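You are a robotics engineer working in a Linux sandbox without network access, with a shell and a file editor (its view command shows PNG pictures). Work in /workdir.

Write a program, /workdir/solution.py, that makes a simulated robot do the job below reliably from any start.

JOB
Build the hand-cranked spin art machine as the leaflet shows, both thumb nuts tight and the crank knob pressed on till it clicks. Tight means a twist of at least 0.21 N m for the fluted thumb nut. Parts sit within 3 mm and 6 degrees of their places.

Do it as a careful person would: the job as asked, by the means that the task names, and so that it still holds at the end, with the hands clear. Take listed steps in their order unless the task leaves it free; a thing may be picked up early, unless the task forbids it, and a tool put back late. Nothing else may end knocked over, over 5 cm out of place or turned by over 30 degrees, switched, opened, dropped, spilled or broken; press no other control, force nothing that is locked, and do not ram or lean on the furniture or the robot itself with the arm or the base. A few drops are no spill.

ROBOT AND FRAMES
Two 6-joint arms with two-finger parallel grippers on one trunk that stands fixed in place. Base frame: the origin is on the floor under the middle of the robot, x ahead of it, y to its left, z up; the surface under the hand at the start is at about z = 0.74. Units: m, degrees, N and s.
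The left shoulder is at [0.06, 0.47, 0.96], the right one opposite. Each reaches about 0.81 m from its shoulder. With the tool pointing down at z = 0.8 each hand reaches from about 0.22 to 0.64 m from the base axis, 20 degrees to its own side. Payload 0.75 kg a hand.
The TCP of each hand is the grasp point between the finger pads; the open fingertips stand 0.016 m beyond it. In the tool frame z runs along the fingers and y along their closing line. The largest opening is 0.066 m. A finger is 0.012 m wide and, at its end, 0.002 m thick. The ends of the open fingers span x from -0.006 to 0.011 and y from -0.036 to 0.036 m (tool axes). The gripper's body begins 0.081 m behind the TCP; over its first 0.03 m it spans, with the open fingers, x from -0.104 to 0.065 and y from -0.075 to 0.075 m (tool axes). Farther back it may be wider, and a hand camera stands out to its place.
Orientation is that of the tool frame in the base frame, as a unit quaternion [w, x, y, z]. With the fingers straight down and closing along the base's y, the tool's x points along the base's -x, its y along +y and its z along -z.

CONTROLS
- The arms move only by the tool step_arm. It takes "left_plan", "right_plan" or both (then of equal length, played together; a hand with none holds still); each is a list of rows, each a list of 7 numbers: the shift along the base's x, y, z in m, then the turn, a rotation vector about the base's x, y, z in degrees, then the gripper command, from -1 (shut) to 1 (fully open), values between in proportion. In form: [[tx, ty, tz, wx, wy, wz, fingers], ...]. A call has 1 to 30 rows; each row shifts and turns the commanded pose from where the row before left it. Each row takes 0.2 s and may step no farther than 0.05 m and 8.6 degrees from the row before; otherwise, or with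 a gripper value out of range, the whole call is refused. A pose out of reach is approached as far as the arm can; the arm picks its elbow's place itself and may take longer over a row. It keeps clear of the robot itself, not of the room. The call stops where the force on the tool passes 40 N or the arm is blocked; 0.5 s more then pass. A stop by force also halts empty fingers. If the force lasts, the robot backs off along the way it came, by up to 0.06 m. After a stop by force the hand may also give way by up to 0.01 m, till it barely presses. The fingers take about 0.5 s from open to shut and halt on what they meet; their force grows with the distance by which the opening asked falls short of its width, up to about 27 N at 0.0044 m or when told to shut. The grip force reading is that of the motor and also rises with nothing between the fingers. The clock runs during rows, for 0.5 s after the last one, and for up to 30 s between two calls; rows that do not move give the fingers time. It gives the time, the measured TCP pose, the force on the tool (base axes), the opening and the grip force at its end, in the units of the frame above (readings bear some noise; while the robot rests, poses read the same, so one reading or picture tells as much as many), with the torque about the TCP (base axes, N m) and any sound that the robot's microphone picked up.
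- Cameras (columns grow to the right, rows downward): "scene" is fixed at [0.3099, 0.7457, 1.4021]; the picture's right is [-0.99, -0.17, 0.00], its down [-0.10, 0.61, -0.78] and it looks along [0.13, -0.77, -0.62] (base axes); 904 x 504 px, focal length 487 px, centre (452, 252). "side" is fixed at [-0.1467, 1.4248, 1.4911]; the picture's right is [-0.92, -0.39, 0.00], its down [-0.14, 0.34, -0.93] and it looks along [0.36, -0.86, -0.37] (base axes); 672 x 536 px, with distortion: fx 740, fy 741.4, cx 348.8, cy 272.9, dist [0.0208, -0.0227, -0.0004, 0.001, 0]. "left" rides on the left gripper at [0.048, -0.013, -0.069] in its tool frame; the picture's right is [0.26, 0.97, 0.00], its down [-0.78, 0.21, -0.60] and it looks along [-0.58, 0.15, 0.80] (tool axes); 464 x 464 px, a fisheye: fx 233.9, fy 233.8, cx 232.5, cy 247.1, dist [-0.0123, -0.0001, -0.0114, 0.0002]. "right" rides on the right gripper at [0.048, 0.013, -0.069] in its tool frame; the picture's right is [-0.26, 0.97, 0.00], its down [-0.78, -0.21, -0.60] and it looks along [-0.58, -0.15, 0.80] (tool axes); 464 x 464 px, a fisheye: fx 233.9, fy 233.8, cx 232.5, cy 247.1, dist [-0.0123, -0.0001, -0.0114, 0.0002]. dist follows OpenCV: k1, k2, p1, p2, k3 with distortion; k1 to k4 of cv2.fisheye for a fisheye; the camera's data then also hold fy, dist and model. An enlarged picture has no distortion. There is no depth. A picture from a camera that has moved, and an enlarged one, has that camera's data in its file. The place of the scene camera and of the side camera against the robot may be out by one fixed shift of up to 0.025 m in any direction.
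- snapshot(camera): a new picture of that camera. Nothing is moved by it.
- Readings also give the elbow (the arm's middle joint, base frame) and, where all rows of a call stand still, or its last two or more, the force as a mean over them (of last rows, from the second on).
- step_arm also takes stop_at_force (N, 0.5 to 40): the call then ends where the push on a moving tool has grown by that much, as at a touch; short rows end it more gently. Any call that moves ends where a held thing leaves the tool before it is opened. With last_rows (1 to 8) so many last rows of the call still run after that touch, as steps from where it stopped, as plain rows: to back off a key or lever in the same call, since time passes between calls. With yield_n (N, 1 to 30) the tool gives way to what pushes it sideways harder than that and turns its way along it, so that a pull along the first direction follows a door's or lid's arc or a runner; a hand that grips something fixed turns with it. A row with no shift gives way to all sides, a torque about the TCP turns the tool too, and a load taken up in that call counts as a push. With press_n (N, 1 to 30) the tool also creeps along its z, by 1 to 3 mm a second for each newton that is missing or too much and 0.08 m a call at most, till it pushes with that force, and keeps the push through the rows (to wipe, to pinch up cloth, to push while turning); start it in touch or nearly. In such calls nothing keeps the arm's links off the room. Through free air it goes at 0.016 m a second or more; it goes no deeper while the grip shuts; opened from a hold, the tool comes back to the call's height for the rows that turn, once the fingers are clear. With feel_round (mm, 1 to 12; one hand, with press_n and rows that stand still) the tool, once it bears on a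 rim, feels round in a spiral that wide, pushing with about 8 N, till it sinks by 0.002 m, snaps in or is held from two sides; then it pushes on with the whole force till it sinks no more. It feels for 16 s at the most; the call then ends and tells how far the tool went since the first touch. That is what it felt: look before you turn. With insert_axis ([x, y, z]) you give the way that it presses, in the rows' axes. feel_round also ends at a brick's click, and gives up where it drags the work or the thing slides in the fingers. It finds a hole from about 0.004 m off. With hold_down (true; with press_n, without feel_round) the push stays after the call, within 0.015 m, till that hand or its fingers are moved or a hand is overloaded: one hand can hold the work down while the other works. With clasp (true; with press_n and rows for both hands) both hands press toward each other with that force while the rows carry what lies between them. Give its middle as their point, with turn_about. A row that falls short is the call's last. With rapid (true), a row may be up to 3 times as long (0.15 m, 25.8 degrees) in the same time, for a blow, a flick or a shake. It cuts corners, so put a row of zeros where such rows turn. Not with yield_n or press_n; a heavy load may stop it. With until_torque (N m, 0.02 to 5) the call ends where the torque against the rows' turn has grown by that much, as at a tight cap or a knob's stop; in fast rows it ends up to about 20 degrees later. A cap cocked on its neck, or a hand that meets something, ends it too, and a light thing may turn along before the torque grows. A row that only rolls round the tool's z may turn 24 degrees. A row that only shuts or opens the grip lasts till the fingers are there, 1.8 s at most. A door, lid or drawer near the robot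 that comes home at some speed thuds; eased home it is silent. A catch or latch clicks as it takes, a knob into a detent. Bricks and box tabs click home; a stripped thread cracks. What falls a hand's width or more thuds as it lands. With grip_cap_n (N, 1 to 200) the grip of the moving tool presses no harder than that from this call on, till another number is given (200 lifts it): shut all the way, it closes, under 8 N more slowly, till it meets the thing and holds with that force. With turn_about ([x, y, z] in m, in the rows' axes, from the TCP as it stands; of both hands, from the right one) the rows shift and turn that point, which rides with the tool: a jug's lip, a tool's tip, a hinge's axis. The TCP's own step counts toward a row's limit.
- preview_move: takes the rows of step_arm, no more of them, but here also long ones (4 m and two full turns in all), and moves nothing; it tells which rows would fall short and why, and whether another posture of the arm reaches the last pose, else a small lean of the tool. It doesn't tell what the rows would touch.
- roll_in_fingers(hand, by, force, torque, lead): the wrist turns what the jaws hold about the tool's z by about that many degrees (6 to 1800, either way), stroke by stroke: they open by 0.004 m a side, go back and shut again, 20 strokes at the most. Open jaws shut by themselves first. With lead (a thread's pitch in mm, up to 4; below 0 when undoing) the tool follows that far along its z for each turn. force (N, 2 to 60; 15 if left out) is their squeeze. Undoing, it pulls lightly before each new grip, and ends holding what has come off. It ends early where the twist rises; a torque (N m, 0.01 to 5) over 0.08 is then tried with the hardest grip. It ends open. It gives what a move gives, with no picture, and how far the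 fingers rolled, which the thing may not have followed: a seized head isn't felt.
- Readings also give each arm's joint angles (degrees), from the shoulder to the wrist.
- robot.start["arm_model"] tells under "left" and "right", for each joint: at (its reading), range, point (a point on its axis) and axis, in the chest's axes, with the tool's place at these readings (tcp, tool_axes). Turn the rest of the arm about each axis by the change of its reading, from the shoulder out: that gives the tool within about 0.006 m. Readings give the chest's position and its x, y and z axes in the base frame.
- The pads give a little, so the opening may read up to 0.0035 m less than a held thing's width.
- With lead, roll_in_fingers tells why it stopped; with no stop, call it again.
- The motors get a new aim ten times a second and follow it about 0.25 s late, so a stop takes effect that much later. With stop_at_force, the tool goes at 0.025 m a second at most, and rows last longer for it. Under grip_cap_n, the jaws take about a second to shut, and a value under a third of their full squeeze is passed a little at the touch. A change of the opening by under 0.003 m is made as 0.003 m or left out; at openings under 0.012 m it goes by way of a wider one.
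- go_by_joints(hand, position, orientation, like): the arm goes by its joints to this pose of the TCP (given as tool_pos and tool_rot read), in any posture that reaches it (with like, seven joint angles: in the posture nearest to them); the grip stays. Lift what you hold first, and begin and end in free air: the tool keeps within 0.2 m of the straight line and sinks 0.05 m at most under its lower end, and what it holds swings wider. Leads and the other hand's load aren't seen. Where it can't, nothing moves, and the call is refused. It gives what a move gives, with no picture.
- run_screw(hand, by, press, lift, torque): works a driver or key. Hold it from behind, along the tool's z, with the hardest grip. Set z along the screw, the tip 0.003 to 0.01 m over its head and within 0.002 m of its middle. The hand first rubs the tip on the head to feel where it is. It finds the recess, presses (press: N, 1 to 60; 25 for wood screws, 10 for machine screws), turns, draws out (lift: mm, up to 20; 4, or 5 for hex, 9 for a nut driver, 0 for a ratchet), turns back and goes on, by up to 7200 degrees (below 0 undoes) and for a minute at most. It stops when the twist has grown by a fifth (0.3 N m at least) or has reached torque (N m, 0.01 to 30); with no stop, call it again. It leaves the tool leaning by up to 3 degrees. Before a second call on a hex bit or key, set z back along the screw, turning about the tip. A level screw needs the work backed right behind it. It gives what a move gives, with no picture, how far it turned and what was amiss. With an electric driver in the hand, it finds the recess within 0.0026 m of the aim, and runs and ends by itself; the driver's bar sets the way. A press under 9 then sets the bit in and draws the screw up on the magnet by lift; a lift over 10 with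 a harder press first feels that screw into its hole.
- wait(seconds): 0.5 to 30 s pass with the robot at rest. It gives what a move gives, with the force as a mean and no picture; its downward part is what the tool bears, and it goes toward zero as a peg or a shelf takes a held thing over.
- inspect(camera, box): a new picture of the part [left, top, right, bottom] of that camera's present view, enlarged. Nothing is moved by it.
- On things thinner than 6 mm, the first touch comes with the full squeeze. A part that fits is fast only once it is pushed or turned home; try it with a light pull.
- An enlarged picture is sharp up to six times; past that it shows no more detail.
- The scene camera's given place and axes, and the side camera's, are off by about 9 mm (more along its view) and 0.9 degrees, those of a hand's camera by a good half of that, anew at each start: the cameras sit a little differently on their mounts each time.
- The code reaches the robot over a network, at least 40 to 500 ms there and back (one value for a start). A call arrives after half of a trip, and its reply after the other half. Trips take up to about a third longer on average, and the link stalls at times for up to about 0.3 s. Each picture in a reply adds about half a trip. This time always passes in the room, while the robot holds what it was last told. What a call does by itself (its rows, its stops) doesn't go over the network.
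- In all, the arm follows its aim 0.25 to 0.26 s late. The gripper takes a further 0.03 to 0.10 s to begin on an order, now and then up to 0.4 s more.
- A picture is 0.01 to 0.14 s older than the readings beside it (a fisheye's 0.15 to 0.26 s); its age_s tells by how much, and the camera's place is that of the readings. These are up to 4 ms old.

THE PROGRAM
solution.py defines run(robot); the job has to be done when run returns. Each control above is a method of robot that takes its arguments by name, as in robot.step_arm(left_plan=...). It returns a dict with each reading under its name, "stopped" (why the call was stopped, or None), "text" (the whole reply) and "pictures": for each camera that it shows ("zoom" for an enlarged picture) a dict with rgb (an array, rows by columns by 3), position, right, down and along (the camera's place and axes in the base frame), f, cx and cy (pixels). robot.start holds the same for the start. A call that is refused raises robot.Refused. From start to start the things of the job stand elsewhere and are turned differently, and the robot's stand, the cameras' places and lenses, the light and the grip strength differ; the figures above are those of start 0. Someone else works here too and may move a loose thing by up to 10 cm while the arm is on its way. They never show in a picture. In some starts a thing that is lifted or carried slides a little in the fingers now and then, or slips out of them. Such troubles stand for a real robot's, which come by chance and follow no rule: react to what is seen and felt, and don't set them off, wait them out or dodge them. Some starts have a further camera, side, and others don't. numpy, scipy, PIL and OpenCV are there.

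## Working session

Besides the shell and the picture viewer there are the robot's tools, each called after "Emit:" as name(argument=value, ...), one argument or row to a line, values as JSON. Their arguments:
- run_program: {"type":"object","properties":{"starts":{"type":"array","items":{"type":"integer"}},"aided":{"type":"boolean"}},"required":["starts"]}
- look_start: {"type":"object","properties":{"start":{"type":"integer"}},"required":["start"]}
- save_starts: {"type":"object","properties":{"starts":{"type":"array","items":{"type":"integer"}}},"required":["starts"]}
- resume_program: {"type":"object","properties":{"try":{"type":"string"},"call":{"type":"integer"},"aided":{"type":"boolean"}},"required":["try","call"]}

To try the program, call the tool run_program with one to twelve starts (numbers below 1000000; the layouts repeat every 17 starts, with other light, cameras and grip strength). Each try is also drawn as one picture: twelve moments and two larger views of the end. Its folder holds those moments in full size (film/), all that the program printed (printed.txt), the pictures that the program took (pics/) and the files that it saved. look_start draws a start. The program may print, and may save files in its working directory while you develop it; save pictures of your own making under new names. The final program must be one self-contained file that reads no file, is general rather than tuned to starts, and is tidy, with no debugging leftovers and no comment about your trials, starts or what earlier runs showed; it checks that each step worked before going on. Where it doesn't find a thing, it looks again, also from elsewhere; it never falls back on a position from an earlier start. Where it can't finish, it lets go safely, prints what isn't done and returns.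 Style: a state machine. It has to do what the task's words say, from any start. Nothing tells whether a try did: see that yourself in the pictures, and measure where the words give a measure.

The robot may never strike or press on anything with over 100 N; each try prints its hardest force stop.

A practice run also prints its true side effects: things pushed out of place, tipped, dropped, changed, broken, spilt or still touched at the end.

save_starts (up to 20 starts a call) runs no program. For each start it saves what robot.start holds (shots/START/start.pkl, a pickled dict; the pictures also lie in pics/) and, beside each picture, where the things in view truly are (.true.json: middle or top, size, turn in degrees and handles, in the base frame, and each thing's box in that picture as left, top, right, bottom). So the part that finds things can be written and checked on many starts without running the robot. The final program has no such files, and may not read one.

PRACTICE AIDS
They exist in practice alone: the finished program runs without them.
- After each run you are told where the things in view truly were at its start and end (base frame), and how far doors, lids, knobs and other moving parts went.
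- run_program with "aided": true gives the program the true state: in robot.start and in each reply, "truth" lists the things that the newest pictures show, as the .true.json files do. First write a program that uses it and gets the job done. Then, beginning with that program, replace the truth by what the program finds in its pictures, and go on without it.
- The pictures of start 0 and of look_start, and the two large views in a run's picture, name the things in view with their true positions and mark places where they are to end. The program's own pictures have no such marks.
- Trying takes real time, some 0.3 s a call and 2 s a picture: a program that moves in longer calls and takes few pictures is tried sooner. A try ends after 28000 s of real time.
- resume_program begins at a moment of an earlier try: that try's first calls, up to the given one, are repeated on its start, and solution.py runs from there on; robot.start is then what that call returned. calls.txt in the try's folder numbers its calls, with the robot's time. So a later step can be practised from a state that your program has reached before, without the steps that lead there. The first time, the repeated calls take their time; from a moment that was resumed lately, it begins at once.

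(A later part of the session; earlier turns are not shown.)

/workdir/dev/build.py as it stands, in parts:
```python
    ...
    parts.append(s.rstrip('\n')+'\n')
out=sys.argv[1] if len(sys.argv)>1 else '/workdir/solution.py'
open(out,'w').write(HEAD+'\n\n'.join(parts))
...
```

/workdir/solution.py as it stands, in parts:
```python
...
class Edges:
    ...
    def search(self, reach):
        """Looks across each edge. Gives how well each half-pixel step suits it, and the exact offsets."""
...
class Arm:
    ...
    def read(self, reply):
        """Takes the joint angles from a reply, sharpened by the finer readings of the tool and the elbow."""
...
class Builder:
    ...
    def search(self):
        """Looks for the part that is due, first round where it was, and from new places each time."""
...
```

View /workdir/dev/m.png

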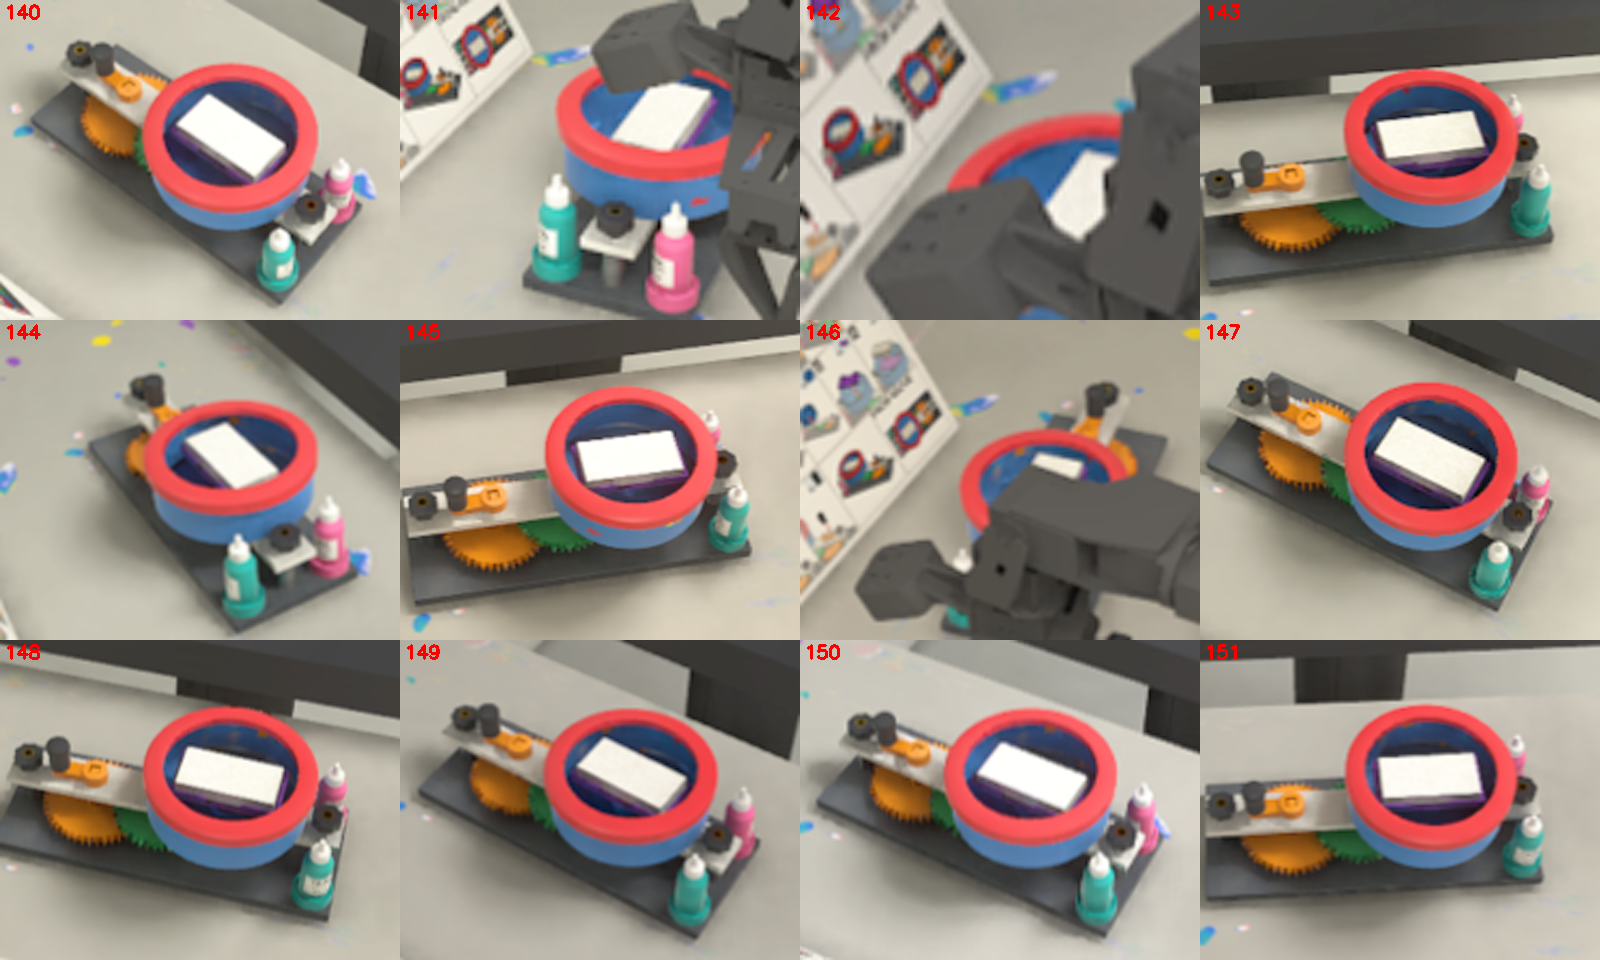

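```bash
cd /workdir; cmp solution.py runs/038_start151/solution.py && echo same-as-run; python3 - <<'E'
import ast,tokenize,re
s=open('solution.py').read(); t=ast.parse(s)
texts=[tok.string for tok in tokenize.generate_tokens(open('solution.py').readline) if tok.type==tokenize.COMMENT]
texts+=[ast.get_docstring(n) for n in ast.walk(t) if isinstance(n,(ast.Module,ast.ClassDef,ast.FunctionDef)) and ast.get_docstring(n)]
print(len(texts),'comments/docstrings')
for x in texts:
    if re.search(r'\b(trial|runs?|earlier|debug|TODO|practice|truth|layout|tuned|start \d)\b',x,re.I): print('  ?',x[:160].replace('\n',' '))
print([l.strip() for l in s.splitlines() if 'print(' in l])
names={n.id for n in ast.walk(t) if isinstance(n,ast.Name) and isinstance(n.ctx,ast.Load)}|{n.attr for n in ast.walk(t) if isinstance(n,ast.Attribute)}
print('unused defs:',[n.name for n in ast.walk(t) if isinstance(n,(ast.FunctionDef,ast.ClassDef)) and n.name not in names and not n.name.startswith('__')])
print('file io:',re.findall(r'\b(open\(|np\.load|np\.save|imread|imwrite|pickle)',s))
E
```

```text
same-as-run
170 comments/docstrings
['def footprint(thing):', 'cells, top = footprint(thing)', 'print(f"The nut holds a twist of {arm.twist:.2f} N m.")', 'print("Done: all parts are in their seats, the nuts are tight and the knob has clicked.")', 'print(f"Setback: {self.trouble}.")', 'print(f"Not done: {\', \'.join(left)} ({self.trouble})")']
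unused defs: []
file io: []
```

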